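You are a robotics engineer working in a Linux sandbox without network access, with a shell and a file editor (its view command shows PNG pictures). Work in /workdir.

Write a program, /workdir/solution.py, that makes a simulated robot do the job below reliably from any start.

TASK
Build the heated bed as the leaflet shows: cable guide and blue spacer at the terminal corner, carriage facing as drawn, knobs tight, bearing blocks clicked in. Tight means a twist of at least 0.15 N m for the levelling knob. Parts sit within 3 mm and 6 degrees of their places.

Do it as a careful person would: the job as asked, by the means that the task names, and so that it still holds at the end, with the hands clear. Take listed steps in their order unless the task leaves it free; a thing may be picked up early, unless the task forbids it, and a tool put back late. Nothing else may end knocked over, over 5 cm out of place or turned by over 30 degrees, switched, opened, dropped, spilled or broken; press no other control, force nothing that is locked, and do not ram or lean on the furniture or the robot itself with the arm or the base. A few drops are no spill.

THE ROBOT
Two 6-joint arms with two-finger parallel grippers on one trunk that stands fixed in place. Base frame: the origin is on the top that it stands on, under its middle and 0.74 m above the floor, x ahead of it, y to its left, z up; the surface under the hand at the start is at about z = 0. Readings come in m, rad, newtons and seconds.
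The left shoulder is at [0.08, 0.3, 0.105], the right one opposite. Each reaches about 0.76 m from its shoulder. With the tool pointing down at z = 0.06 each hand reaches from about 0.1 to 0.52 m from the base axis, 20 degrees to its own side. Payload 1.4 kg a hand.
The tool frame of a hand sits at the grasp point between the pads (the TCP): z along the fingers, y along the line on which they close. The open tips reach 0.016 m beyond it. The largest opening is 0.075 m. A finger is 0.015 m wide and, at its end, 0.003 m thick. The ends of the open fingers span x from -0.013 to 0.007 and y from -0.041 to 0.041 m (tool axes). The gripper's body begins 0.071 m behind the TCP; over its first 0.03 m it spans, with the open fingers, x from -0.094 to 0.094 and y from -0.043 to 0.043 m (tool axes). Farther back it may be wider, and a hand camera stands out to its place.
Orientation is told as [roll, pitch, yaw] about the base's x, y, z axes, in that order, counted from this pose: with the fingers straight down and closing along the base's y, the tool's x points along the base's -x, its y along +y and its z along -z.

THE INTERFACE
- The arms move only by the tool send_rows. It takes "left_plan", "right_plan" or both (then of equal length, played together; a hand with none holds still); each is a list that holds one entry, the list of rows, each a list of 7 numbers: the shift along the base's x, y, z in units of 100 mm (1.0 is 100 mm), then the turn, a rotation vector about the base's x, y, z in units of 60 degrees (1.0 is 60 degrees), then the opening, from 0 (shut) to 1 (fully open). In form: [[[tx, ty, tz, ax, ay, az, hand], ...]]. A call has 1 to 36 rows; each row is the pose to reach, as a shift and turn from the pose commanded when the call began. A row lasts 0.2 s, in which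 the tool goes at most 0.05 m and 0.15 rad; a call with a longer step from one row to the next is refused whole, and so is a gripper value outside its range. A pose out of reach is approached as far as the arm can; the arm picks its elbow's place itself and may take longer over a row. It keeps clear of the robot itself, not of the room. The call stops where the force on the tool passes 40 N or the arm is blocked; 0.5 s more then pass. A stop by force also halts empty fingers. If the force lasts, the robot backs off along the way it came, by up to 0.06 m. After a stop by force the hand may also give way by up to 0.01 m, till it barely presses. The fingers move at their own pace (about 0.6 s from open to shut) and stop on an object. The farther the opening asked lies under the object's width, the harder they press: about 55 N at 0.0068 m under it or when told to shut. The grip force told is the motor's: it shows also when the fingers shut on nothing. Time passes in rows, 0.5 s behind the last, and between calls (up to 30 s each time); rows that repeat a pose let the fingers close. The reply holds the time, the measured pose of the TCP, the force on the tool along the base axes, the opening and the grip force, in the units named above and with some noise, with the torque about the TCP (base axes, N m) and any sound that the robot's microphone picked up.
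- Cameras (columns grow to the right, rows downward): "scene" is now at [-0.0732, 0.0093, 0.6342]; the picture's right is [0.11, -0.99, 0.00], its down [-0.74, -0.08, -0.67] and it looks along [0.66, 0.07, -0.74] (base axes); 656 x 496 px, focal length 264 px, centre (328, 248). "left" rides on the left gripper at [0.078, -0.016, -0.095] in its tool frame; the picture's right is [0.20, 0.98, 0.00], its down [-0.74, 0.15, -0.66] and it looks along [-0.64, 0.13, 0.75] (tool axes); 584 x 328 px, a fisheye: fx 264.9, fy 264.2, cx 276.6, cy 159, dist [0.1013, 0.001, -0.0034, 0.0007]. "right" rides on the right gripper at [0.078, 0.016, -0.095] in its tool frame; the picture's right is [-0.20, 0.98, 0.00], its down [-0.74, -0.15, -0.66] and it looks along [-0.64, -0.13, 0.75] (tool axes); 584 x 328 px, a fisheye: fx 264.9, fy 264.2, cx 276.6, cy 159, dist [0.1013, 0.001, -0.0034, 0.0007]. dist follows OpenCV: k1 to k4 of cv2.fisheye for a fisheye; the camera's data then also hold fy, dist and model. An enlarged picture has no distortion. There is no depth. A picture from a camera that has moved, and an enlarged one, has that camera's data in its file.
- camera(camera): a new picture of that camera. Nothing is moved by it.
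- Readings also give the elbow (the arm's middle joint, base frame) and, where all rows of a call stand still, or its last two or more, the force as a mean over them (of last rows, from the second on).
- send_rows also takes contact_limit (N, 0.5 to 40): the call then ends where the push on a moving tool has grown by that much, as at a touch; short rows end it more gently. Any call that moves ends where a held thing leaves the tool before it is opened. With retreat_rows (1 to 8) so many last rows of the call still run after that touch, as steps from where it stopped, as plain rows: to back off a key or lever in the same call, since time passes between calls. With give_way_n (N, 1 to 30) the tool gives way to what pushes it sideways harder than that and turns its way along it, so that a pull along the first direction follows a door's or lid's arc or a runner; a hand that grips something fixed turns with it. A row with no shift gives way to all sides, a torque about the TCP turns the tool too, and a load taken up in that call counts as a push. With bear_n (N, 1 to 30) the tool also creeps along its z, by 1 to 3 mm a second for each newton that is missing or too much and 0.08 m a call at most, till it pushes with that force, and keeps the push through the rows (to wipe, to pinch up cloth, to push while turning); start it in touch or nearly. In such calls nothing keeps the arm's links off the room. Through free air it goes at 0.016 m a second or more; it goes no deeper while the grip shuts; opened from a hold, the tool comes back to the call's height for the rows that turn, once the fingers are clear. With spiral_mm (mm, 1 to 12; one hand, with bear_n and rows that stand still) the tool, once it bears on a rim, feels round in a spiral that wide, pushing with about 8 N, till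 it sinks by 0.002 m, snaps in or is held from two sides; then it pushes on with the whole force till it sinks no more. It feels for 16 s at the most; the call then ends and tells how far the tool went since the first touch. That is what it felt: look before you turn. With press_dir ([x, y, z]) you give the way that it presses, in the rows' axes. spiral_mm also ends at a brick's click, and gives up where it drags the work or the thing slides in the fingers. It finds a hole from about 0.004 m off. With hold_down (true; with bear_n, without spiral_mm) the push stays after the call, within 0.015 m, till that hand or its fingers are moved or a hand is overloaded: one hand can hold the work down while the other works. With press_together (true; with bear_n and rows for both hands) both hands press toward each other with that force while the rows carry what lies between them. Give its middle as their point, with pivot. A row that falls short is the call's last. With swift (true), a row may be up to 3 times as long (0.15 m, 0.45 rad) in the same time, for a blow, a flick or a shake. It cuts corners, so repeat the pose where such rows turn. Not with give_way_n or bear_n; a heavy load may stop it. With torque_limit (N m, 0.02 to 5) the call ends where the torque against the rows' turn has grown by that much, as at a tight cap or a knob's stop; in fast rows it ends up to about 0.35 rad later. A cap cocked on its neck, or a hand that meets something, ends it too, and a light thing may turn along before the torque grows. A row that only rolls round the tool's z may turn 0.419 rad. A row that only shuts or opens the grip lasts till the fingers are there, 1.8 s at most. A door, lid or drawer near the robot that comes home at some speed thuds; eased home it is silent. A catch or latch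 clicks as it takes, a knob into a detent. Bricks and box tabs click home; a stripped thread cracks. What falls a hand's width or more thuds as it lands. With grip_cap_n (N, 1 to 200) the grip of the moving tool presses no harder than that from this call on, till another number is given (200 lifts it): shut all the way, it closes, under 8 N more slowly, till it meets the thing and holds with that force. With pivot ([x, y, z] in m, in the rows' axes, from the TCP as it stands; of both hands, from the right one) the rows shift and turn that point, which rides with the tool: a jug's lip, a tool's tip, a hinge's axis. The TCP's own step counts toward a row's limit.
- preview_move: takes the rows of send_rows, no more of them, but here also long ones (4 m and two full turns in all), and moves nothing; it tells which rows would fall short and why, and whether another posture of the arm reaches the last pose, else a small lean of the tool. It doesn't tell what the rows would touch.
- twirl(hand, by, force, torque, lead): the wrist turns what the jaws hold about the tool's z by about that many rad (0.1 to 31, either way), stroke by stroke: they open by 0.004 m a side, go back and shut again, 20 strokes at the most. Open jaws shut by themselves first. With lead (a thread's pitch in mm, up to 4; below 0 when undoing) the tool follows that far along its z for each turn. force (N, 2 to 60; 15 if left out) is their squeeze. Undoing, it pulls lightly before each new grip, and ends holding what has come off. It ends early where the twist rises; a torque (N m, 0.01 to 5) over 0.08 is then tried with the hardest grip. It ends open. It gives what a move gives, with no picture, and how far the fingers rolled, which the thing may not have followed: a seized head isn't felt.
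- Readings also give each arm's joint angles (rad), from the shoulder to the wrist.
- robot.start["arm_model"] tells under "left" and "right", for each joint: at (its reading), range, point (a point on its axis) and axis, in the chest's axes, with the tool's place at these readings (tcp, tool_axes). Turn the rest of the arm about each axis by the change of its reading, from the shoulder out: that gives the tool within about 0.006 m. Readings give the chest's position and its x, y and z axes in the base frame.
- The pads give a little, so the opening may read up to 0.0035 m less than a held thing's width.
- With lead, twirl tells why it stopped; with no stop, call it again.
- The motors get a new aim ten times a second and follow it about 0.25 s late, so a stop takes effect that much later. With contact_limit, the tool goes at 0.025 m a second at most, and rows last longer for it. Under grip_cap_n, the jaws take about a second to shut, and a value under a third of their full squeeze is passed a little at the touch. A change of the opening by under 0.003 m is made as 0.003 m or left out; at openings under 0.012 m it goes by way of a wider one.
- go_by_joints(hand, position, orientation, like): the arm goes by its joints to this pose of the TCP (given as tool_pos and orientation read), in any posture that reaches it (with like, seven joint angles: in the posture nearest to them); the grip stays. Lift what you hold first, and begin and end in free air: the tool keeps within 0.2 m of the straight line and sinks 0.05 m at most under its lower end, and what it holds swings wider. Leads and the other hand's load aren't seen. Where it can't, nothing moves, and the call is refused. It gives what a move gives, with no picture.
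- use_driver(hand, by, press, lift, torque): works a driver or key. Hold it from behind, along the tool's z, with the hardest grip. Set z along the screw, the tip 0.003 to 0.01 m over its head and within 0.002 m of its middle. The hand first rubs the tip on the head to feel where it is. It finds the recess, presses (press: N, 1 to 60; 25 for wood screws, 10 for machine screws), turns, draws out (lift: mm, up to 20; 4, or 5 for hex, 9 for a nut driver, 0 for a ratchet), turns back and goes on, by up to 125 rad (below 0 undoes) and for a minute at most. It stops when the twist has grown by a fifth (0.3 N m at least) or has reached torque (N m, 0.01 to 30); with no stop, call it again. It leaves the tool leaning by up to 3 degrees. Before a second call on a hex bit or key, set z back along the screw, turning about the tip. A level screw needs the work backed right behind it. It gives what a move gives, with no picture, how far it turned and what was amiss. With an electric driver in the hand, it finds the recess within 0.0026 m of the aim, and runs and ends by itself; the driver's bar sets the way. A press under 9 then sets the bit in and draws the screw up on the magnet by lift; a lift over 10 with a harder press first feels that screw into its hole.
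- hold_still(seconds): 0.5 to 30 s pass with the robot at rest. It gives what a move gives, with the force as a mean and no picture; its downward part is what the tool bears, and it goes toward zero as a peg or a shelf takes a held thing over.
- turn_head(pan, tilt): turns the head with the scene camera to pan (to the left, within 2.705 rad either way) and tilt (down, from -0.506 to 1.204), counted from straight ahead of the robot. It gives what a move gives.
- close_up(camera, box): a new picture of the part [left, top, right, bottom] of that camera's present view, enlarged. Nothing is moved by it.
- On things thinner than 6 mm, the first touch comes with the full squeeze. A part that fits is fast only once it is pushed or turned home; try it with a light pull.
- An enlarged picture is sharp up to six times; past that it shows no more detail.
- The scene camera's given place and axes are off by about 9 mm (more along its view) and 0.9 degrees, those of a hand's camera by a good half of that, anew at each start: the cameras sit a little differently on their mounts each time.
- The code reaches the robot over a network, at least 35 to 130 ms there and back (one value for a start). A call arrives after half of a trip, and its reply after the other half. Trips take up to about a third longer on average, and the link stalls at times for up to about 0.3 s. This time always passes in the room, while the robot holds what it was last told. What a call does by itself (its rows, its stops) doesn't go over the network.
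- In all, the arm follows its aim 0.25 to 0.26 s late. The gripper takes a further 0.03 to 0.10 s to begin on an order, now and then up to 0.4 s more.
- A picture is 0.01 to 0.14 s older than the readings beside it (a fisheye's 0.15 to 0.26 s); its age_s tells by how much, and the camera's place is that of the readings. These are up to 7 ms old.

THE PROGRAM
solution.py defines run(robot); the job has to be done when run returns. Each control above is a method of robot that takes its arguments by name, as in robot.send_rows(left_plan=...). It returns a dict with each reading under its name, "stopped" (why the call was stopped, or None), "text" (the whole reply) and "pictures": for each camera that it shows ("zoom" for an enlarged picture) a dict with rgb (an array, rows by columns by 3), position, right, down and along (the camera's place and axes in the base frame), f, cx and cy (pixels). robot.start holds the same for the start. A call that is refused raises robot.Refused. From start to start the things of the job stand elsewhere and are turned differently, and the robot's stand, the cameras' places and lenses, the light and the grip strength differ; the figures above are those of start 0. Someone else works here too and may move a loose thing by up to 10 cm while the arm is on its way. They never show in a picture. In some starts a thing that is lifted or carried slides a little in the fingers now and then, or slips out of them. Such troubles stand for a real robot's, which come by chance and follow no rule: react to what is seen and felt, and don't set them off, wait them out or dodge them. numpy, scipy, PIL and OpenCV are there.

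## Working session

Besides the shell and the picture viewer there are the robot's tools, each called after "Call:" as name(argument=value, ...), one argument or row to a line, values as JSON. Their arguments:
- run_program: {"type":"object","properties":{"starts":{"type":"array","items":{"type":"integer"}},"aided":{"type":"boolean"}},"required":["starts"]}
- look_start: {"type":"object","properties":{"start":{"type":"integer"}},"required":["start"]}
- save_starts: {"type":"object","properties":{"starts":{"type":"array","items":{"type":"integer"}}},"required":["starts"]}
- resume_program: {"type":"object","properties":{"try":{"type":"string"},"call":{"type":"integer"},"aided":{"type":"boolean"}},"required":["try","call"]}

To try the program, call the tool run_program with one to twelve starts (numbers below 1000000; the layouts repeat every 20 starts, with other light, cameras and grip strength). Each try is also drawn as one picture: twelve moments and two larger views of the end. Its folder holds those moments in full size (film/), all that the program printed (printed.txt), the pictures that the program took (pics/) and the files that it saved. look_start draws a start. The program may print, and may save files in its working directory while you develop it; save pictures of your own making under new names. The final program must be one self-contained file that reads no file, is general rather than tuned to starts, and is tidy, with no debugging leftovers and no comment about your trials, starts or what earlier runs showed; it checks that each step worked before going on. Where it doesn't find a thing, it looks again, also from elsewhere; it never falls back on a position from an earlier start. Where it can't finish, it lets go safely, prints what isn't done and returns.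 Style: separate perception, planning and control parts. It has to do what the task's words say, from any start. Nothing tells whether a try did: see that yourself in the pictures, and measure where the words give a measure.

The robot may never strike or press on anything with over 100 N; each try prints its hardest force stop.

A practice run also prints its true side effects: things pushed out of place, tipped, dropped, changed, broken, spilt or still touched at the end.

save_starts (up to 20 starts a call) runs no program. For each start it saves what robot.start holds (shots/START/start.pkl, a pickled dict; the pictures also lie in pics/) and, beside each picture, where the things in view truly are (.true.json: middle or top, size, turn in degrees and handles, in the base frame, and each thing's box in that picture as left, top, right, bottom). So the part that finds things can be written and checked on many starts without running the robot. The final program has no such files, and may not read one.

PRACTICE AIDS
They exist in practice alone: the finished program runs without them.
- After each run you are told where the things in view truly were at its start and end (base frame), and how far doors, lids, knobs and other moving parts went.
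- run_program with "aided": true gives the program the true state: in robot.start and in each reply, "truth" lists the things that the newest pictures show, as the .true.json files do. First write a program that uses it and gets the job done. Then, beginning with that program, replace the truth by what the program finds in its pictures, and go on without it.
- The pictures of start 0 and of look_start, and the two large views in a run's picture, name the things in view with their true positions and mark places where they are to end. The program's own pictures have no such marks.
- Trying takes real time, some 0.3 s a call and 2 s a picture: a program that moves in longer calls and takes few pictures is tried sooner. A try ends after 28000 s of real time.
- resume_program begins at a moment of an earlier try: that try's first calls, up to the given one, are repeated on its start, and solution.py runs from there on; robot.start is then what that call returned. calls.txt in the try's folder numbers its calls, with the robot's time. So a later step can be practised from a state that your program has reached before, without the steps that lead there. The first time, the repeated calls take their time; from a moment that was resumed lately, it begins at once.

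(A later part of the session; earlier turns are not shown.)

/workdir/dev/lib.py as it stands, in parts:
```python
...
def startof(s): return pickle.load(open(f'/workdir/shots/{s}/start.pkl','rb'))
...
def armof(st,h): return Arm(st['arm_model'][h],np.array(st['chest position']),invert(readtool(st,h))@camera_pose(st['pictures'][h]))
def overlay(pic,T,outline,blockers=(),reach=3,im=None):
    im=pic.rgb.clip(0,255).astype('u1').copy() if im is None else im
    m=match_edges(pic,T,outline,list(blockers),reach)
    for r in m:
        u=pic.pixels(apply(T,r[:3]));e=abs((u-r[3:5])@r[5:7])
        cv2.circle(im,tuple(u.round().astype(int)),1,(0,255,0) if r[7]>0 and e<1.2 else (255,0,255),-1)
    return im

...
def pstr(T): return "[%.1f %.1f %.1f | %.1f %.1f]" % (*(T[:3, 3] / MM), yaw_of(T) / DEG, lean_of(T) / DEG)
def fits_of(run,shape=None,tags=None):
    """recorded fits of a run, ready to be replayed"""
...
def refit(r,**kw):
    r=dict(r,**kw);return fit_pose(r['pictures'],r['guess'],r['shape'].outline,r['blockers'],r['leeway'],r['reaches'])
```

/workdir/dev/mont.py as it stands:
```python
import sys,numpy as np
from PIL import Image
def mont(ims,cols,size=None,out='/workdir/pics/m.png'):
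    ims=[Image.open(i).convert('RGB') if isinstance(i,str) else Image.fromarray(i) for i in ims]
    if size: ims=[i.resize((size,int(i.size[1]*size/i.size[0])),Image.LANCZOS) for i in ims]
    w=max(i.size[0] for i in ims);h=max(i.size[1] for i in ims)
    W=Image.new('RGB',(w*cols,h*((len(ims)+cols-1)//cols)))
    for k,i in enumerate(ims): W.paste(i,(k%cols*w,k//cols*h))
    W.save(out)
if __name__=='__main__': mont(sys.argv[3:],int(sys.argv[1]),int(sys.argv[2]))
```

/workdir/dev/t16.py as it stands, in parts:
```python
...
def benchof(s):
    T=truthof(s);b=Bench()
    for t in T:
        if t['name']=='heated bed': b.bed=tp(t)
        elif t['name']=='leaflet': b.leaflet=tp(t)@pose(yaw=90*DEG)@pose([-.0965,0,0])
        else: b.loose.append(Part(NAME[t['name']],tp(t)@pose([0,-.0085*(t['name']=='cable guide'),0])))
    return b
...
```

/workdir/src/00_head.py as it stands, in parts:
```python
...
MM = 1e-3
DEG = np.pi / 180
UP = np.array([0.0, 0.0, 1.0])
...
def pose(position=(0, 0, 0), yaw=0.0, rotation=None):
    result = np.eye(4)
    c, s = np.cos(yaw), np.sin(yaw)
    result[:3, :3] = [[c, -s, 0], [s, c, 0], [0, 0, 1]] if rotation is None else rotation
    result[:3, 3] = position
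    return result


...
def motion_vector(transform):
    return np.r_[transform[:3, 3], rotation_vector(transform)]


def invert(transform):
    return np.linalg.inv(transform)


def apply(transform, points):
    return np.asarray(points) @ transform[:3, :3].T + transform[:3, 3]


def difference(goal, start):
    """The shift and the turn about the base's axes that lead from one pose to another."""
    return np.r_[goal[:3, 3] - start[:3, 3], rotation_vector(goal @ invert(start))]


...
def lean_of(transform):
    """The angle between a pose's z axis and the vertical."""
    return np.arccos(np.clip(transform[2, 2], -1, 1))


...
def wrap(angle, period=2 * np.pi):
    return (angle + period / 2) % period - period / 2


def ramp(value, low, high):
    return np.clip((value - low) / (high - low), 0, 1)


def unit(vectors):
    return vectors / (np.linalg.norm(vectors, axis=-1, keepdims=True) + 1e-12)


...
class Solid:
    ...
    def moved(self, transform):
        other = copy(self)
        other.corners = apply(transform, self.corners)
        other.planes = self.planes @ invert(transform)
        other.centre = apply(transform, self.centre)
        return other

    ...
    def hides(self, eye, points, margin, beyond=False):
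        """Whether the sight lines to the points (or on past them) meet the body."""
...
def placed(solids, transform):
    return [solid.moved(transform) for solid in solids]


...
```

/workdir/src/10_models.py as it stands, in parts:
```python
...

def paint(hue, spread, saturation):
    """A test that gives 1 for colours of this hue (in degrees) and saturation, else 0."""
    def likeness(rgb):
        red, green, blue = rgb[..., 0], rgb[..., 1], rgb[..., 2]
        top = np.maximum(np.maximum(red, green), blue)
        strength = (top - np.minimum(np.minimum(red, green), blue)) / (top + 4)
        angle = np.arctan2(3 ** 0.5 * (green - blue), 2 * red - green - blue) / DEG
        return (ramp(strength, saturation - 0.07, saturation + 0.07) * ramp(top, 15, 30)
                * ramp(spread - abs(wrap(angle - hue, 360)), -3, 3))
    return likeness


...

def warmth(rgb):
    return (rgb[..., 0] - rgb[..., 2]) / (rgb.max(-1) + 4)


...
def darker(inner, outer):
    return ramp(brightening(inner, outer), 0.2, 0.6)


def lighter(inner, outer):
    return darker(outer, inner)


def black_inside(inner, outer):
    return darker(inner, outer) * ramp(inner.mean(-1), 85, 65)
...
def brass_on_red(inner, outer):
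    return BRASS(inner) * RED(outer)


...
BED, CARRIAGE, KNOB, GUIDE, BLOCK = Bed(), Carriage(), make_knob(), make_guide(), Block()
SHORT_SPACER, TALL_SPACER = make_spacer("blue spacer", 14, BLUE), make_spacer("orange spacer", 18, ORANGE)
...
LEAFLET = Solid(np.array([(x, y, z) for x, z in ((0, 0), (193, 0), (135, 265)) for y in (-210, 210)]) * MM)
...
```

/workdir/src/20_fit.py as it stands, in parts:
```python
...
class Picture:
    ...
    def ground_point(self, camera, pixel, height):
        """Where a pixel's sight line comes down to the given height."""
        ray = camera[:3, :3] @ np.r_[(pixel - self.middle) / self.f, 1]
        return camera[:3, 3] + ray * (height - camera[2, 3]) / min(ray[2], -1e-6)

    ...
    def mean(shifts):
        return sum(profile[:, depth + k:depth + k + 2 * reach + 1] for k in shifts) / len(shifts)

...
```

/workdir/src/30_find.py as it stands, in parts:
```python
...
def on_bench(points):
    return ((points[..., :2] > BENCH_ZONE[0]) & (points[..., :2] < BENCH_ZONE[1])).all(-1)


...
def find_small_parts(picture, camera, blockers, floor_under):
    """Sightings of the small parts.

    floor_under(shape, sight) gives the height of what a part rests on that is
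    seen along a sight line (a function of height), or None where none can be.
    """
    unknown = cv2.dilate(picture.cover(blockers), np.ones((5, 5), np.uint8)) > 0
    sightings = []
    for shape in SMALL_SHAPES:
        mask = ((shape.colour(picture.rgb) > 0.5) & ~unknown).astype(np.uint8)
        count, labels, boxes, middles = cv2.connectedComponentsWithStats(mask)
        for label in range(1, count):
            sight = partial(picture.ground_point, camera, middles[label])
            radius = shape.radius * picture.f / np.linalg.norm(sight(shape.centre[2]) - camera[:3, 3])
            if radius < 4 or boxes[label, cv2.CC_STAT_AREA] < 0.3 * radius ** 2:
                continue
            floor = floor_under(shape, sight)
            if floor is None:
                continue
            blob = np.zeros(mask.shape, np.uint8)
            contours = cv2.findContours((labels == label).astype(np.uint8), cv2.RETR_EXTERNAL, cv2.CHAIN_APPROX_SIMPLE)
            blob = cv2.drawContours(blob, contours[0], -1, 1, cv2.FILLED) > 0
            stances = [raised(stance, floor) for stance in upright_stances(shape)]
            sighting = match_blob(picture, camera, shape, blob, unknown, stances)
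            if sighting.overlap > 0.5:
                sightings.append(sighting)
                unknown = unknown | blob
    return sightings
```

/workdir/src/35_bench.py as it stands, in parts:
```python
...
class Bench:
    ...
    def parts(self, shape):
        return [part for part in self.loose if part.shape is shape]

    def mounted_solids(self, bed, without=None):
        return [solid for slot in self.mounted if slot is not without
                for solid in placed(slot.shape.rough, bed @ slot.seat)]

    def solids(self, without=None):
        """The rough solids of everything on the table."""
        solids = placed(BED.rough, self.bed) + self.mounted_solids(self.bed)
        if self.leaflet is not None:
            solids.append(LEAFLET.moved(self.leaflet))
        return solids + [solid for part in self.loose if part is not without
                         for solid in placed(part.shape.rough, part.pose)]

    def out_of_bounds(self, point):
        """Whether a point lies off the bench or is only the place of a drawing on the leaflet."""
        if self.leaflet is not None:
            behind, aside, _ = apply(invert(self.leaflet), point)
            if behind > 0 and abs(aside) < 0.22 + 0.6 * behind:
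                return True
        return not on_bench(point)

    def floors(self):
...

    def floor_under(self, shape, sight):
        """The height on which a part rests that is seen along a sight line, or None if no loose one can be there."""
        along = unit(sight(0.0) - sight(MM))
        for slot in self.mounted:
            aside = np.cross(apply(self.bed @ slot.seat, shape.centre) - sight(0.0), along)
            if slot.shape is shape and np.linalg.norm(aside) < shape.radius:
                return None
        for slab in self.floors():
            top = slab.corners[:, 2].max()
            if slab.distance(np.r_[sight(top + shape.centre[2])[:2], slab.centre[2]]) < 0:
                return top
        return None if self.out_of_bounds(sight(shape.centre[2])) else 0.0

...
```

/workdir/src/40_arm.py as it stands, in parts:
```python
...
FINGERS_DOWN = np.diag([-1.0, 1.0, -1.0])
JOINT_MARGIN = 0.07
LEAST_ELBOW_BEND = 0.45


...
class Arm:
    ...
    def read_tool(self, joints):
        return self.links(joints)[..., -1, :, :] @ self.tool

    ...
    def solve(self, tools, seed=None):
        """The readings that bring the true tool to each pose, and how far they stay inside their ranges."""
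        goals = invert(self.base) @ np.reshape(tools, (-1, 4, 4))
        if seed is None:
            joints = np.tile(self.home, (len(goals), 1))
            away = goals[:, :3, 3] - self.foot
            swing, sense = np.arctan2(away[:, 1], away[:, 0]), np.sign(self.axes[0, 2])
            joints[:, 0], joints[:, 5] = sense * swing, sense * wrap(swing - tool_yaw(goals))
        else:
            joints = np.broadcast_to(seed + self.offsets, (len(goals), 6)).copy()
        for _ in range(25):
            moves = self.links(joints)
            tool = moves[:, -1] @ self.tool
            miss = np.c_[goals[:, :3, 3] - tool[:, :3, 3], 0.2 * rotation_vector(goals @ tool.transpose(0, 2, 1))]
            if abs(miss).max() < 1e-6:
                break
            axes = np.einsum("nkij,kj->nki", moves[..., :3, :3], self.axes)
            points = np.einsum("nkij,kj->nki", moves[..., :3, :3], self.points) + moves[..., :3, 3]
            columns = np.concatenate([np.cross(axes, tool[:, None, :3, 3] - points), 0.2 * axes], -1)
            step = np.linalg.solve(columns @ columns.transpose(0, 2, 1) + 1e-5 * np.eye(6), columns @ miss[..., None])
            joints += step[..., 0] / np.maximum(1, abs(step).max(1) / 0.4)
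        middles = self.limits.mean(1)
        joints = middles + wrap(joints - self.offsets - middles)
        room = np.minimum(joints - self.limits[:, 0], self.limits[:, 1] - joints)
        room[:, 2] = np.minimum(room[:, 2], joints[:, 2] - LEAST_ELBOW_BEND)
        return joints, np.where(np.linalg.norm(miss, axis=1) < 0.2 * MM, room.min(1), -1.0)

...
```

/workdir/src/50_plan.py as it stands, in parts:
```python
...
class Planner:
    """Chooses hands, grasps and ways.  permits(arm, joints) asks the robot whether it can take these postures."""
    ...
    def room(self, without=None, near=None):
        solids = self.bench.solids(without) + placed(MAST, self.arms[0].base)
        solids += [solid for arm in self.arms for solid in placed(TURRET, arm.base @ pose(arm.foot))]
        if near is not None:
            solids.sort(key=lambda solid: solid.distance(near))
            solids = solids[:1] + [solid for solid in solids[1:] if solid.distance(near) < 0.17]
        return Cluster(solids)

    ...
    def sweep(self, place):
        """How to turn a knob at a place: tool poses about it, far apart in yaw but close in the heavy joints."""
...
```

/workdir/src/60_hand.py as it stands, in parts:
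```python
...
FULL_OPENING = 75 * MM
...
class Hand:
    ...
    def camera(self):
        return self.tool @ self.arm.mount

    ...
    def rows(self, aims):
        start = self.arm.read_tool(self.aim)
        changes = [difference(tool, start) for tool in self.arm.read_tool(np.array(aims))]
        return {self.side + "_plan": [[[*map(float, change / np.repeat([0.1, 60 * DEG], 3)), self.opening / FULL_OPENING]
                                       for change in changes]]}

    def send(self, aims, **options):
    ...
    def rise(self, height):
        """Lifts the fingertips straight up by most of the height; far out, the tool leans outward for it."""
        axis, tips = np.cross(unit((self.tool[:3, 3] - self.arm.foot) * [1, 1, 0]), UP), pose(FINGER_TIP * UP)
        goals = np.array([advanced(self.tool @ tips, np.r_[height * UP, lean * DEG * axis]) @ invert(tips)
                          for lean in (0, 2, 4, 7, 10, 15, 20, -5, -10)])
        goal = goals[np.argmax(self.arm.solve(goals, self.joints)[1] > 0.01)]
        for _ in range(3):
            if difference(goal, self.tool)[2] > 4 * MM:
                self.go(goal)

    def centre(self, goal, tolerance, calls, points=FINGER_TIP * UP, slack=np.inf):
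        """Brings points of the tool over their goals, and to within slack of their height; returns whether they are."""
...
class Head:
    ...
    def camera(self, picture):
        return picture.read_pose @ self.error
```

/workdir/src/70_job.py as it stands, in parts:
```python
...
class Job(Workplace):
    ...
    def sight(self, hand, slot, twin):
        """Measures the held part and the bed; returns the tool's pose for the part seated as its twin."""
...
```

```bash
cd /workdir && cat dev/t14.py; grep -n "TROUBLE" runs/040_start111/log.txt runs/040_start108/log.txt | head -20; grep -n "fit knob" runs/040_start111/log.txt | awk '{print $1,$4,$(NF-4),$(NF-3)}' | tail -30
```

```text
from lib import *
NAME={'cable guide':GUIDE,'short spacer':SHORT_SPACER,'tall spacer':TALL_SPACER,'levelling knob':KNOB,'bearing block':BLOCK}
def tp(t): return pose([*t['centre'][:2],0],t['yaw']*DEG)
def scenepic(d):
    p=Picture(d,np.ones(3));pts=apply(invert(p.read_pose),bench_grid());ok=p.shows(pts)
    return Picture(d,white_balance(p.colours(p.pixels(pts))[ok]))
if __name__=='__main__':
  for s in range(20):
    st=startof(s);T=truthof(s);pic=scenepic(st['pictures']['scene']);C=pic.read_pose;t0=time.time()
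    out=[]
    for sh,nm in((BED,'heated bed'),(CARRIAGE,'bed carriage')):
        tr=[t for t in T if t['name']==nm]
        r,share=match_plan(surface_map(pic,C,[]),bed_plan if sh is BED else carriage_plan,.19,np.arange(0,90,5)*DEG)
        f=find_flat(sh,pic,C,[],[.01,.01,.015,.02,.02,.06])
        if tr: out.append('%s share %.2f d%.0f'%(nm[-3:],share,ground_gap(r,tp(tr[0]))/MM)+(' none' if f is None else ' fit d%.0f a%.0f s%.2f'%(ground_gap(C@f.pose,tp(tr[0]))/MM,wrap(yaw_of(C@f.pose)-yaw_of(tp(tr[0])))/DEG,f.support)))
        else: out.append('%s hidden share %.2f %s'%(nm,share,f is not None))
    L,share=match_plan(surface_map(pic,C,[]),leaflet_plan,.28,np.arange(-40,41,2)*DEG);tr=[t for t in T if t['name']=='leaflet']
    if tr: out.append('leaf %.2f %s %.0f'%(share,(invert(tp(tr[0])@pose(yaw=90*DEG))@L)[:2,3]/MM,wrap(yaw_of(L)-tr[0]['yaw']*DEG-90*DEG)/DEG))
    print(s,'f%.0f'%pic.f,*out,'%.1fs'%(time.time()-t0),sep=' | ')
runs/040_start111/log.txt:928:TROUBLE tighten the knob is not seen on its stud
runs/040_start111/log.txt:952:TROUBLE tighten the knob is not seen on its stud
runs/040_start111/log.txt:976:TROUBLE tighten the knob is not seen on its stud
runs/040_start111/log.txt:1000:TROUBLE tighten the knob is not seen on its stud
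runs/040_start111/log.txt:1024:TROUBLE tighten the knob is not seen on its stud
runs/040_start111/log.txt:1046:TROUBLE tighten the knob is not seen on its stud
runs/040_start111/log.txt:1071:TROUBLE tighten the knob is not seen on its stud
runs/040_start111/log.txt:1093:TROUBLE tighten the knob is not seen on its stud
runs/040_start111/log.txt:1531:TROUBLE fill no bearing block is to be seen
runs/040_start111/log.txt:1571:TROUBLE fill no bearing block is to be seen
runs/040_start111/log.txt:1611:TROUBLE fill no bearing block is to be seen
runs/040_start111/log.txt:1651:TROUBLE fill no bearing block is to be seen
runs/040_start111/log.txt:1691:TROUBLE fill no bearing block is to be seen
runs/040_start111/log.txt:1731:TROUBLE fill no bearing block is to be seen
runs/040_start111/log.txt:1770:TROUBLE fill no bearing block is to be seen
runs/040_start111/log.txt:1809:TROUBLE fill no bearing block is to be seen
runs/040_start108/log.txt:109:TROUBLE fill the cable guide is not where it was
runs/040_start108/log.txt:130:TROUBLE fill the cable guide is not where it was
runs/040_start108/log.txt:189:TROUBLE fill no settled way to take the cable guide
runs/040_start108/log.txt:238:TROUBLE fill no settled way to take the cable guide
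1264: ['d408'] 0.90 204
1265: ['d409'] 0.90 204
1266: ['d410'] 0.90 202
1272: ['d411'] 0.95 210
1273: ['d412'] 0.95 212
1274: ['d413'] 0.95 212
1280: ['d414'] 0.90 200
1281: ['d415'] 0.90 198
1282: ['d416'] 0.90 200
1289: ['d417'] 0.95 212
1290: ['d418'] 0.96 215
1291: ['d419'] 0.96 215
1298: ['d420'] 0.90 197
1299: ['d421'] 0.90 197
1300: ['d422'] 0.90 196
1307: ['d423'] 0.96 213
1308: ['d424'] 0.96 212
1309: ['d425'] 0.96 212
1316: ['d426'] 0.91 202
1317: ['d427'] 0.91 202
1318: ['d428'] 0.91 201
1325: ['d429'] 0.96 217
1326: ['d430'] 0.96 217
1327: ['d431'] 0.96 216
1333: ['d432'] 0.90 197
1334: ['d433'] 0.90 197
1335: ['d434'] 0.91 197
1348: ['d438'] 1.00 246
1349: ['d439'] 1.00 249
1350: ['d440'] 1.00 249
```

```bash
cd /workdir/dev && cat > t17.py <<'EOF'
# regression of small-part fits: old paint against the one in src
import lib
from lib import *
def oldpaint(hue, spread, saturation):
    def likeness(rgb):
        red, green, blue = rgb[..., 0], rgb[..., 1], rgb[..., 2]
        top = np.maximum(np.maximum(red, green), blue)
        strength = (top - np.minimum(np.minimum(red, green), blue)) / (top + 4)
        angle = np.arctan2(3 ** 0.5 * (green - blue), 2 * red - green - blue) / DEG
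        return (ramp(strength, saturation - 0.07, saturation + 0.07) * ramp(top, 15, 30) * ramp(spread - abs(wrap(angle - hue, 360)), -3, 3))
    return likeness
OLD={KNOB:oldpaint(-2,13,.33),TALL_SPACER:oldpaint(17,11,.47),BLOCK:oldpaint(46,14,.52),GUIDE:oldpaint(133,51,.3),SHORT_SPACER:oldpaint(222,25,.47)}
for run in sys.argv[1:]:
    res={}
    for k,r in enumerate(fits_of(run)):
        sh=r['shape']
        if sh not in OLD or (sh in(KNOB,BLOCK) and k%5): continue
        new=sh.colour;a=refit(r);sh.colour=OLD[sh];b=refit(r);sh.colour=new
        d=motion_vector(invert(b.pose)@a.pose)
        res.setdefault(sh.name,[]).append((b.support,a.support,np.linalg.norm(d[:3])/MM,r['tag']))
    for n,v in res.items():
        v=np.array(v);good=v[:,0]>.7
        print(run,n,len(v),'old %.2f/%.2f new %.2f/%.2f'%(v[:,0].mean(),v[:,0].min(),v[:,1].mean(),v[:,1].min()),'shift',np.percentile(v[good,2],[50,100]) if good.any() else '', 'worse',v[v[:,1]<v[:,0]-.08][:,[3,0,1]].round(2).tolist())
EOF
python3 - <<'EOF'
import re
p='/workdir/src/10_models.py';s=open(p).read()
old=s[s.index('def paint('):s.index('def warmth')]
new='''def paint(hue, spread, saturation, sheen=None):
    """A test that gives 1 for colours of this hue (in degrees) and saturation, else 0.

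    A bright face that mirrors the light is paler; for it, the saturation sheen is enough.
    """
    def likeness(rgb):
        red, green, blue = rgb[..., 0], rgb[..., 1], rgb[..., 2]
        top = np.maximum(np.maximum(red, green), blue)
        strength = (top - np.minimum(np.minimum(red, green), blue)) / (top + 4)
        angle = np.arctan2(3 ** 0.5 * (green - blue), 2 * red - green - blue) / DEG
        strong = ramp(strength, saturation - 0.07, saturation + 0.07) * ramp(top, 15, 30)
        if sheen:
            strong = np.maximum(strong, ramp(strength, sheen - 0.03, sheen + 0.03) * ramp(top, 80, 110))
        return strong * ramp(spread - abs(wrap(angle - hue, 360)), -3, 3)
    return likeness


RED, ORANGE, YELLOW = paint(-2, 13, 0.33, 0.13), paint(17, 11, 0.47), paint(46, 14, 0.52)
GREEN, BLUE, BRASS = paint(133, 51, 0.3, 0.12), paint(222, 25, 0.47, 0.2), paint(44, 20, 0.3)


'''
open(p,'w').write(s.replace(old,new))
EOF
time python3 t17.py 040_start111 040_start108 040_start106
```

```text
040_start111 cable guide 8 old 0.74/0.20 new 0.74/0.20 shift [0.   0.06] worse []
040_start111 blue spacer 6 old 0.88/0.83 new 0.88/0.83 shift [0.   0.06] worse []
040_start111 orange spacer 15 old 0.96/0.83 new 0.96/0.83 shift [0. 0.] worse []
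040_start111 knob 46 old 0.85/0.23 new 0.88/0.35 shift [0.   0.13] worse []
040_start111 bearing block 4 old 0.52/0.07 new 0.52/0.07 shift [0. 0.] worse []
040_start108 cable guide 80 old 0.69/0.20 new 0.72/0.20 shift [0.06 1.51] worse [[63.0, 0.88, 0.8]]
040_start106 cable guide 8 old 0.80/0.28 new 0.80/0.28 shift [0.   0.01] worse []
040_start106 blue spacer 5 old 0.92/0.87 new 0.92/0.87 shift [0. 0.] worse []
040_start106 orange spacer 16 old 0.97/0.81 new 0.97/0.81 shift [0. 0.] worse []
040_start106 knob 34 old 0.92/0.76 new 0.93/0.83 shift [0.   0.19] worse []
040_start106 bearing block 8 old 0.69/0.04 new 0.69/0.04 shift [0. 0.] worse []
real	0m47.213s
user	0m46.177s
sys	0m0.433s
```

```bash
cd /workdir/dev && cat > t18.py <<'EOF'
from lib import *
from PIL import Image
ims=[]
for r in fits_of('040_start111','knob'):
    a=refit(r)
    if a.support<.7:
        print(r['tag'],'%.2f'%a.support,a.count,pstr(r['camera']@a.pose))
        if len(ims)<3 and r['tag']%3==0: ims.append(overlay(r['pictures'][0],a.pose,r['shape'].outline,r['blockers']))
for r in fits_of('040_start108','cable guide',[63,64]):
    a=refit(r);ims.append(overlay(r['pictures'][0],a.pose,r['shape'].outline,r['blockers']));print(r['tag'],a.support)
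fs=[]
for k,im in enumerate(ims): Image.fromarray(im).save('/tmp/o%d.png'%k);fs.append('/tmp/o%d.png'%k)
import os;os.system('cd /workdir && python3 dev/mont.py 3 420 '+' '.join(fs))
EOF
python3 t18.py
```

```text
156 0.36 80 [492.2 -221.1 -9.3 | 11.0 0.4]
285 0.35 96 [354.0 -423.0 -11.1 | 21.3 0.3]
304 0.62 141 [406.5 -167.3 30.2 | 0.1 0.8]
305 0.62 143 [406.5 -167.2 30.2 | 0.1 0.8]
306 0.63 145 [406.5 -167.2 30.2 | 30.2 0.7]
311 0.62 143 [406.8 -168.2 29.8 | -0.4 0.7]
312 0.62 143 [406.8 -168.2 29.8 | -0.4 0.7]
313 0.62 144 [406.8 -168.3 29.8 | 29.6 0.6]
318 0.70 166 [407.0 -168.6 29.5 | 0.1 1.0]
319 0.68 160 [406.8 -168.5 29.3 | -0.0 0.8]
320 0.67 157 [406.8 -168.4 29.2 | 30.0 0.7]
325 0.67 154 [406.8 -168.7 28.9 | -0.5 0.9]
326 0.67 155 [406.8 -168.7 28.9 | -0.5 0.9]
327 0.67 155 [406.8 -168.7 28.9 | 29.6 0.9]
332 0.66 158 [406.1 -169.3 28.9 | -1.0 1.4]
333 0.65 156 [406.1 -169.2 28.9 | -1.0 1.3]
334 0.66 158 [406.1 -169.3 28.9 | 29.0 1.4]
339 0.64 158 [405.3 -169.8 28.2 | -2.0 1.4]
340 0.64 159 [405.3 -169.9 28.3 | -1.9 1.5]
341 0.65 160 [405.3 -169.9 28.3 | 28.0 1.4]
346 0.63 154 [405.7 -170.4 28.2 | -2.6 1.5]
347 0.63 152 [405.7 -170.4 28.2 | -2.7 1.4]
348 0.63 154 [405.7 -170.4 28.2 | 27.3 1.5]
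353 0.63 149 [405.6 -170.3 27.7 | -4.2 1.5]
354 0.63 154 [405.6 -170.3 27.8 | -4.0 1.6]
355 0.61 143 [405.6 -170.3 27.7 | 25.8 1.5]
63 0.7974683544303798
64 0.8910256410256411
```

View /workdir/pics/m.png

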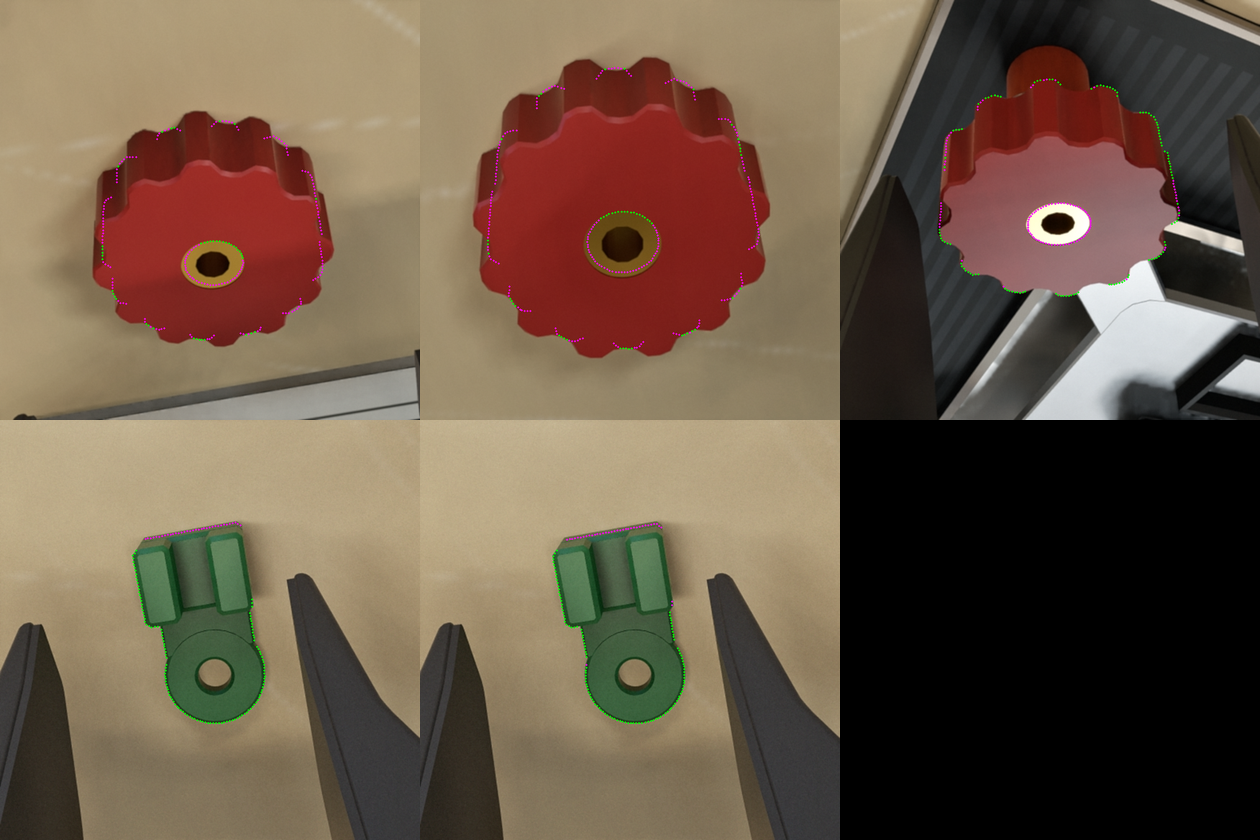

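```bash
cd /workdir/dev && cat > t19.py <<'EOF'
from lib import *
from PIL import Image
PO=paint(17,9,.47,.22)
for d in sorted(glob.glob('/workdir/runs/040_start*')):
    fs=sorted(glob.glob(d+'/d*parts.jpg')+glob.glob(d+'/d*tile.jpg'))[:14];o=[];hs=[]
    for f in fs:
        im=np.array(Image.open(f)).astype('f4')
        near=cv2.dilate(((ORANGE(im)>.5)|(RED(im)>.5)|(YELLOW(im)>.5)).astype('u1'),np.ones((9,9),'u1'))>0
        o.append(int(((PO(im)>.5)&~near).sum()))
        r,g,b=im[...,0],im[...,1],im[...,2];h=np.arctan2(3**.5*(g-b),2*r-g-b)/DEG;s=(im.max(-1)-im.min(-1))/(im.max(-1)+4)
        m=(s>.2)&(s<.45)&(im.max(-1)>90)&(h>0)&(h<70)&~near
        if m.sum()>1000: hs.append(np.r_[np.percentile(h[m],[.5,50,99.5]),np.percentile(s[m],[50,99.5])*100])
    print(d[-3:],o,np.min(hs,0).round(),np.max(hs,0).round())
EOF
python3 t19.py
```

```text
101 [2, 7, 1, 102, 0, 93, 0, 0, 0, 0, 70, 108, 59, 56] [27. 38. 43. 27. 34.] [35. 42. 45. 29. 45.]
102 [3, 0, 0, 0, 0] [37. 41. 44. 27. 32.] [37. 41. 46. 29. 34.]
103 [0, 0, 0, 0, 5, 0, 0, 0, 0, 0, 34, 3, 0, 0] [35. 40. 44. 25. 32.] [37. 41. 47. 30. 35.]
104 [1, 0, 16, 0, 0] [30. 40. 42. 26. 33.] [37. 41. 45. 29. 44.]
105 [0, 0, 0, 0] [35. 40. 44. 26. 33.] [37. 41. 44. 29. 35.]
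106 [0, 0, 0, 0, 0, 1, 1, 0, 0, 0, 20, 0, 26, 0] [33. 40. 44. 26. 33.] [37. 41. 45. 30. 36.]
107 [0, 0, 0, 0, 1, 20, 6, 0, 0, 0, 0, 7, 0, 13] [36. 39. 43. 28. 33.] [37. 41. 46. 30. 35.]
108 [0, 0, 0, 0, 0, 1, 0, 0, 0, 0, 4, 0, 2, 9] [29. 39. 43. 26. 33.] [36. 42. 44. 30. 43.]
109 [0, 29, 0, 0, 0, 0, 34, 0, 0, 17, 0, 5, 0, 1] [29. 39. 43. 28. 34.] [36. 42. 44. 30. 45.]
110 [0, 4, 10, 0, 0, 0, 0, 2, 0, 0, 0, 0, 0, 0] [29. 38. 42. 26. 32.] [37. 42. 46. 30. 45.]
111 [0, 0, 0, 1, 0, 0, 0, 1, 0, 1, 2, 0, 2, 0] [30. 41. 44. 24. 33.] [38. 41. 45. 30. 35.]
114 [0, 4, 0, 0, 1, 0, 0, 3, 0, 0, 2, 2, 2, 1] [36. 41. 44. 27. 33.] [37. 42. 45. 29. 35.]
```

```bash
cd /workdir && ls runs/040_start106 | grep -v "^d[0-9]\|^ck_"; ls runs/040_start106/film; cat runs/040_start106/printed.txt | head; ls runs/040_start106/pics | tail -5; tail -3 runs/040_start106/calls.txt | cut -c1-200
```

```text
calls.txt
film
film.png
fits.pkl
log.txt
pics
printed.txt
solution.py
00_0s.png
01_33s.png
02_82s.png
03_131s.png
04_183s.png
05_286s.png
06_400s.png
07_615s.png
08_720s.png
09_843s.png
10_1044s.png
11_1195s.png
trouble: no clear way for the hand
undone []
987_zoom.png
993_zoom.json
993_zoom.png
999_zoom.json
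999_zoom.png
1122 1189.5 s close_up
1123 1189.6 s close_up
1124 1195.1 s send_rows
```

```bash
cd /workdir && python3 - <<'EOF'
def edit(p, *pairs):
    s=open(p).read()
    for a,b in pairs:
        assert s.count(a)==1,(p,s.count(a),a)
        s=s.replace(a,b)
    open(p,'w').write(s)
edit('src/10_models.py',
('paint(17, 11, 0.47), paint(46, 14, 0.52)\nGREEN, BLUE, BRASS = paint(133, 51, 0.3, 0.12), paint(222, 25, 0.47, 0.2), paint(44, 20, 0.3)',
 'paint(17, 11, 0.47, 0.24), paint(46, 14, 0.52)\nGREEN, BLUE = paint(133, 51, 0.3, 0.12), paint(222, 25, 0.47, 0.2)'),
('return BRASS(inner) * RED(outer)','return (1 - RED(inner)) * RED(outer)'),
('''def lighter(inner, outer):
    return darker(outer, inner)


''',''))
edit('src/30_find.py',
('''    floor_under(shape, sight) gives the height of what a part rests on that is
    seen along a sight line (a function of height), or None where none can be.''',
'''    floor_under(shape, eye, sight) gives the height of what a part rests on that
    is seen along a sight line (a function of height), or None where none can be.'''),
('floor = floor_under(shape, sight)','floor = floor_under(shape, camera[:3, 3], sight)'))
edit('src/35_bench.py',
('''    def out_of_bounds(self, point):
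        """Whether a point lies off the bench or is only the place of a drawing on the leaflet."""
        if self.leaflet is not None:
            behind, aside, _ = apply(invert(self.leaflet), point)
            if behind > 0 and abs(aside) < 0.22 + 0.6 * behind:
                return True
        return not on_bench(point)
''','''    def in_sight(self, eye, points):
        """Whether the eye sees the bench at these points, and not a drawing on the leaflet."""
        if self.leaflet is None:
            return on_bench(points)
        return on_bench(points) & ~LEAFLET.moved(self.leaflet).hides(eye, points, 6 * MM)
'''),
('def floor_under(self, shape, sight):','def floor_under(self, shape, eye, sight):'),
('''        along = unit(sight(0.0) - sight(MM))
        for slot in self.mounted:
            aside = np.cross(apply(self.bed @ slot.seat, shape.centre) - sight(0.0), along)
''','''        for slot in self.mounted:
            aside = np.cross(apply(self.bed @ slot.seat, shape.centre) - eye, unit(sight(0.0) - eye))
'''),
('return None if self.out_of_bounds(sight(shape.centre[2])) else 0.0','return 0.0 if self.in_sight(eye, sight(shape.centre[2])[None])[0] else None'),
('''    def solids(self, without=None):
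        """The rough solids of everything on the table."""
        solids = placed(BED.rough, self.bed) + self.mounted_solids(self.bed)
''','''    def solids(self, without=None):
        """The rough solids of everything on the table but one loose part or the part in one slot."""
        solids = placed(BED.rough, self.bed) + self.mounted_solids(self.bed, without)
'''))
edit('src/20_fit.py',
('''        """Where a pixel's sight line comes down to the given height."""
        ray = camera[:3, :3] @ np.r_[(pixel - self.middle) / self.f, 1]
        return camera[:3, 3] + ray * (height - camera[2, 3]) / min(ray[2], -1e-6)''',
'''        """Where a pixel's sight line comes down to the given height."""
        ray = (pixel - self.middle) / self.f @ camera[:3, :2].T + camera[:3, 2]
        return camera[:3, 3] + ray * (height - camera[2, 3]) / np.minimum(ray[..., 2:], -1e-6)'''))
edit('src/40_arm.py',
('LEAST_ELBOW_BEND = 0.45\n','''# A nearly straight elbow makes the arm swing, so it counts as near its limit: bends and the room that they count as.
ELBOW_BENDS, ELBOW_ROOMS = (0, 0.45, 0.8, 1.2, 3), (-1, 0, JOINT_MARGIN, 0.3, 2)
'''),
('joints[:, 2] - LEAST_ELBOW_BEND)','np.interp(joints[:, 2], ELBOW_BENDS, ELBOW_ROOMS))'))
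edit('src/60_hand.py',
('''        start = self.arm.read_tool(self.aim)
        changes = [difference(tool, start) for tool in self.arm.read_tool(np.array(aims))]
        return {self.side + "_plan": [[[*map(float, change / np.repeat([0.1, 60 * DEG], 3)), self.opening / FULL_OPENING]
                                       for change in changes]]}
''','''        """The plan for a list of aims; its turns run on past half a turn without a jump."""
        start, rows, last = self.arm.read_tool(self.aim), [], np.zeros(3)
        for tool in self.arm.read_tool(np.array(aims)):
            shift, turn = np.split(difference(tool, start), 2)
            last = min(turn, turn - 2 * np.pi * unit(turn), key=lambda other: np.linalg.norm(other - last))
            rows.append(np.r_[shift / 0.1, last / (60 * DEG), self.opening / FULL_OPENING].tolist())
        return {self.side + "_plan": [rows]}
'''),
('''        goal = goals[np.argmax(self.arm.solve(goals, self.joints)[1] > 0.01)]
''','''        room = self.arm.solve(goals, self.joints)[1]
        goal = goals[np.argmax(room >= min(0.04, room.max()))]
'''))
EOF
cd dev && cat > t20.py <<'EOF'
# elbow for knob sweeps on all layouts
from t16 import *
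for s in range(20):
    st=startof(s);b=benchof(s);arms=[armof(st,h) for h in('right','left')];P=Planner(b,arms,lambda a,j:True);out=[];t0=time.time()
    b.loose=[p for p in b.loose if p.shape is BLOCK];b.mounted=[x for step in b.steps[:4] for x in step]
    for slot in sorted(b.steps[4],key=lambda sl:-(b.bed@sl.seat)[1,3]):
        b.mounted.append(slot);place=apply(b.bed,slot.seat[:3,3])+.002*UP
        try:
            w=P.sweep(place);q=w.arm.solve(pose(place)@w.tools)[0]
            out.append('%s r%.2f t%.0f %.0f° m%.1f e%.1f'%('RL'[arms.index(w.arm)],np.linalg.norm(place-w.arm.foot),lean_of(w.tools[0]@pose(rotation=FINGERS_DOWN))/DEG,len(w.tools)*7.5,w.merit,q[:,2].min()))
        except Trouble as e: out.append('!! %s'%place)
    print(s,*out,'%.0fs'%(time.time()-t0),sep=' | ',flush=True)
EOF
python3 t20.py
```

```text
0 | L r0.24 t8 225° m3.8 e2.2 | L r0.40 t8 218° m3.6 e1.4 | L r0.35 t8 218° m3.6 e1.7 | R r0.45 t8 218° m3.5 e1.0 | 2s
1 | L r0.27 t8 225° m3.8 e2.1 | L r0.42 t8 225° m3.7 e1.3 | R r0.33 t8 218° m3.6 e1.8 | R r0.45 t8 225° m3.6 e1.0 | 2s
2 | L r0.17 t8 75° m1.2 e2.4 | L r0.34 t8 218° m3.6 e1.8 | L r0.23 t8 225° m3.8 e2.2 | L r0.37 t8 225° m3.7 e1.6 | 1s
3 | L r0.23 t8 225° m3.8 e2.2 | L r0.39 t8 225° m3.7 e1.5 | R r0.30 t0 232° m3.1 e1.8 | R r0.36 t8 225° m3.7 e1.6 | 1s
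4 | R r0.37 t8 225° m3.7 e1.6 | R r0.44 t8 225° m3.7 e1.1 | R r0.21 t8 225° m3.8 e2.3 | R r0.32 t8 218° m3.6 e1.9 | 1s
5 | L r0.21 t8 225° m3.8 e2.3 | L r0.37 t8 218° m3.6 e1.6 | L r0.26 t8 225° m3.8 e2.1 | L r0.41 t8 225° m3.7 e1.4 | 1s
6 | L r0.28 t8 225° m3.8 e2.0 | L r0.44 t8 218° m3.5 e1.2 | R r0.32 t8 218° m3.6 e1.9 | R r0.43 t8 218° m3.5 e1.2 | 2s
7 | L r0.36 t8 225° m3.7 e1.7 | L r0.22 t8 225° m3.8 e2.2 | R r0.42 t8 225° m3.7 e1.3 | L r0.37 t8 225° m3.7 e1.6 | 2s
8 | L r0.24 t8 225° m3.8 e2.2 | L r0.40 t8 218° m3.6 e1.4 | R r0.30 t8 225° m3.7 e1.9 | R r0.39 t8 218° m3.6 e1.5 | 2s
9 | L r0.42 t8 218° m3.6 e1.3 | L r0.29 t8 218° m3.6 e2.0 | R r0.51 t22 120° m1.2 e0.8 | R r0.36 t8 218° m3.6 e1.6 | 2s
10 | L r0.42 t8 225° m3.7 e1.3 | L r0.28 t8 225° m3.8 e2.0 | L r0.52 t22 90° m1.1 e0.8 | R r0.38 t8 218° m3.6 e1.6 | 1s
11 | L r0.46 t8 225° m3.6 e1.0 | L r0.35 t8 218° m3.6 e1.7 | R r0.38 t8 218° m3.6 e1.5 | R r0.23 t8 225° m3.8 e2.2 | 2s
12 | L r0.38 t8 218° m3.6 e1.5 | L r0.23 t8 225° m3.8 e2.2 | L r0.47 t15 195° m2.6 e0.8 | L r0.37 t8 218° m3.6 e1.6 | 1s
13 | L r0.39 t8 225° m3.7 e1.5 | L r0.25 t8 225° m3.8 e2.1 | R r0.44 t8 218° m3.5 e1.1 | R r0.32 t8 225° m3.7 e1.8 | 2s
14 | L r0.27 t8 225° m3.8 e2.1 | L r0.43 t8 218° m3.5 e1.2 | L r0.36 t8 225° m3.7 e1.6 | R r0.41 t8 225° m3.7 e1.4 | 2s
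15 | L r0.29 t8 225° m3.8 e2.0 | L r0.46 t8 218° m3.5 e1.0 | L r0.35 t8 218° m3.6 e1.7 | L r0.50 t22 135° m1.3 e0.8 | 1s
16 | L r0.37 t8 225° m3.7 e1.6 | L r0.23 t8 225° m3.8 e2.2 | L r0.47 t22 172° m1.5 e0.9 | L r0.38 t8 225° m3.7 e1.5 | 2s
17 | L r0.18 t0 240° m3.3 e2.3 | L r0.35 t8 225° m3.7 e1.7 | L r0.27 t8 225° m3.8 e2.0 | L r0.40 t8 218° m3.6 e1.4 | 1s
18 | L r0.31 t8 225° m3.7 e1.9 | L r0.47 t8 225° m3.6 e0.9 | R r0.39 t8 225° m3.7 e1.5 | R r0.51 t22 112° m1.1 e0.8 | 1s
19 | L r0.24 t8 225° m3.8 e2.2 | L r0.38 t8 218° m3.6 e1.5 | R r0.29 t8 225° m3.8 e2.0 | R r0.38 t8 218° m3.6 e1.5 | 2s
```

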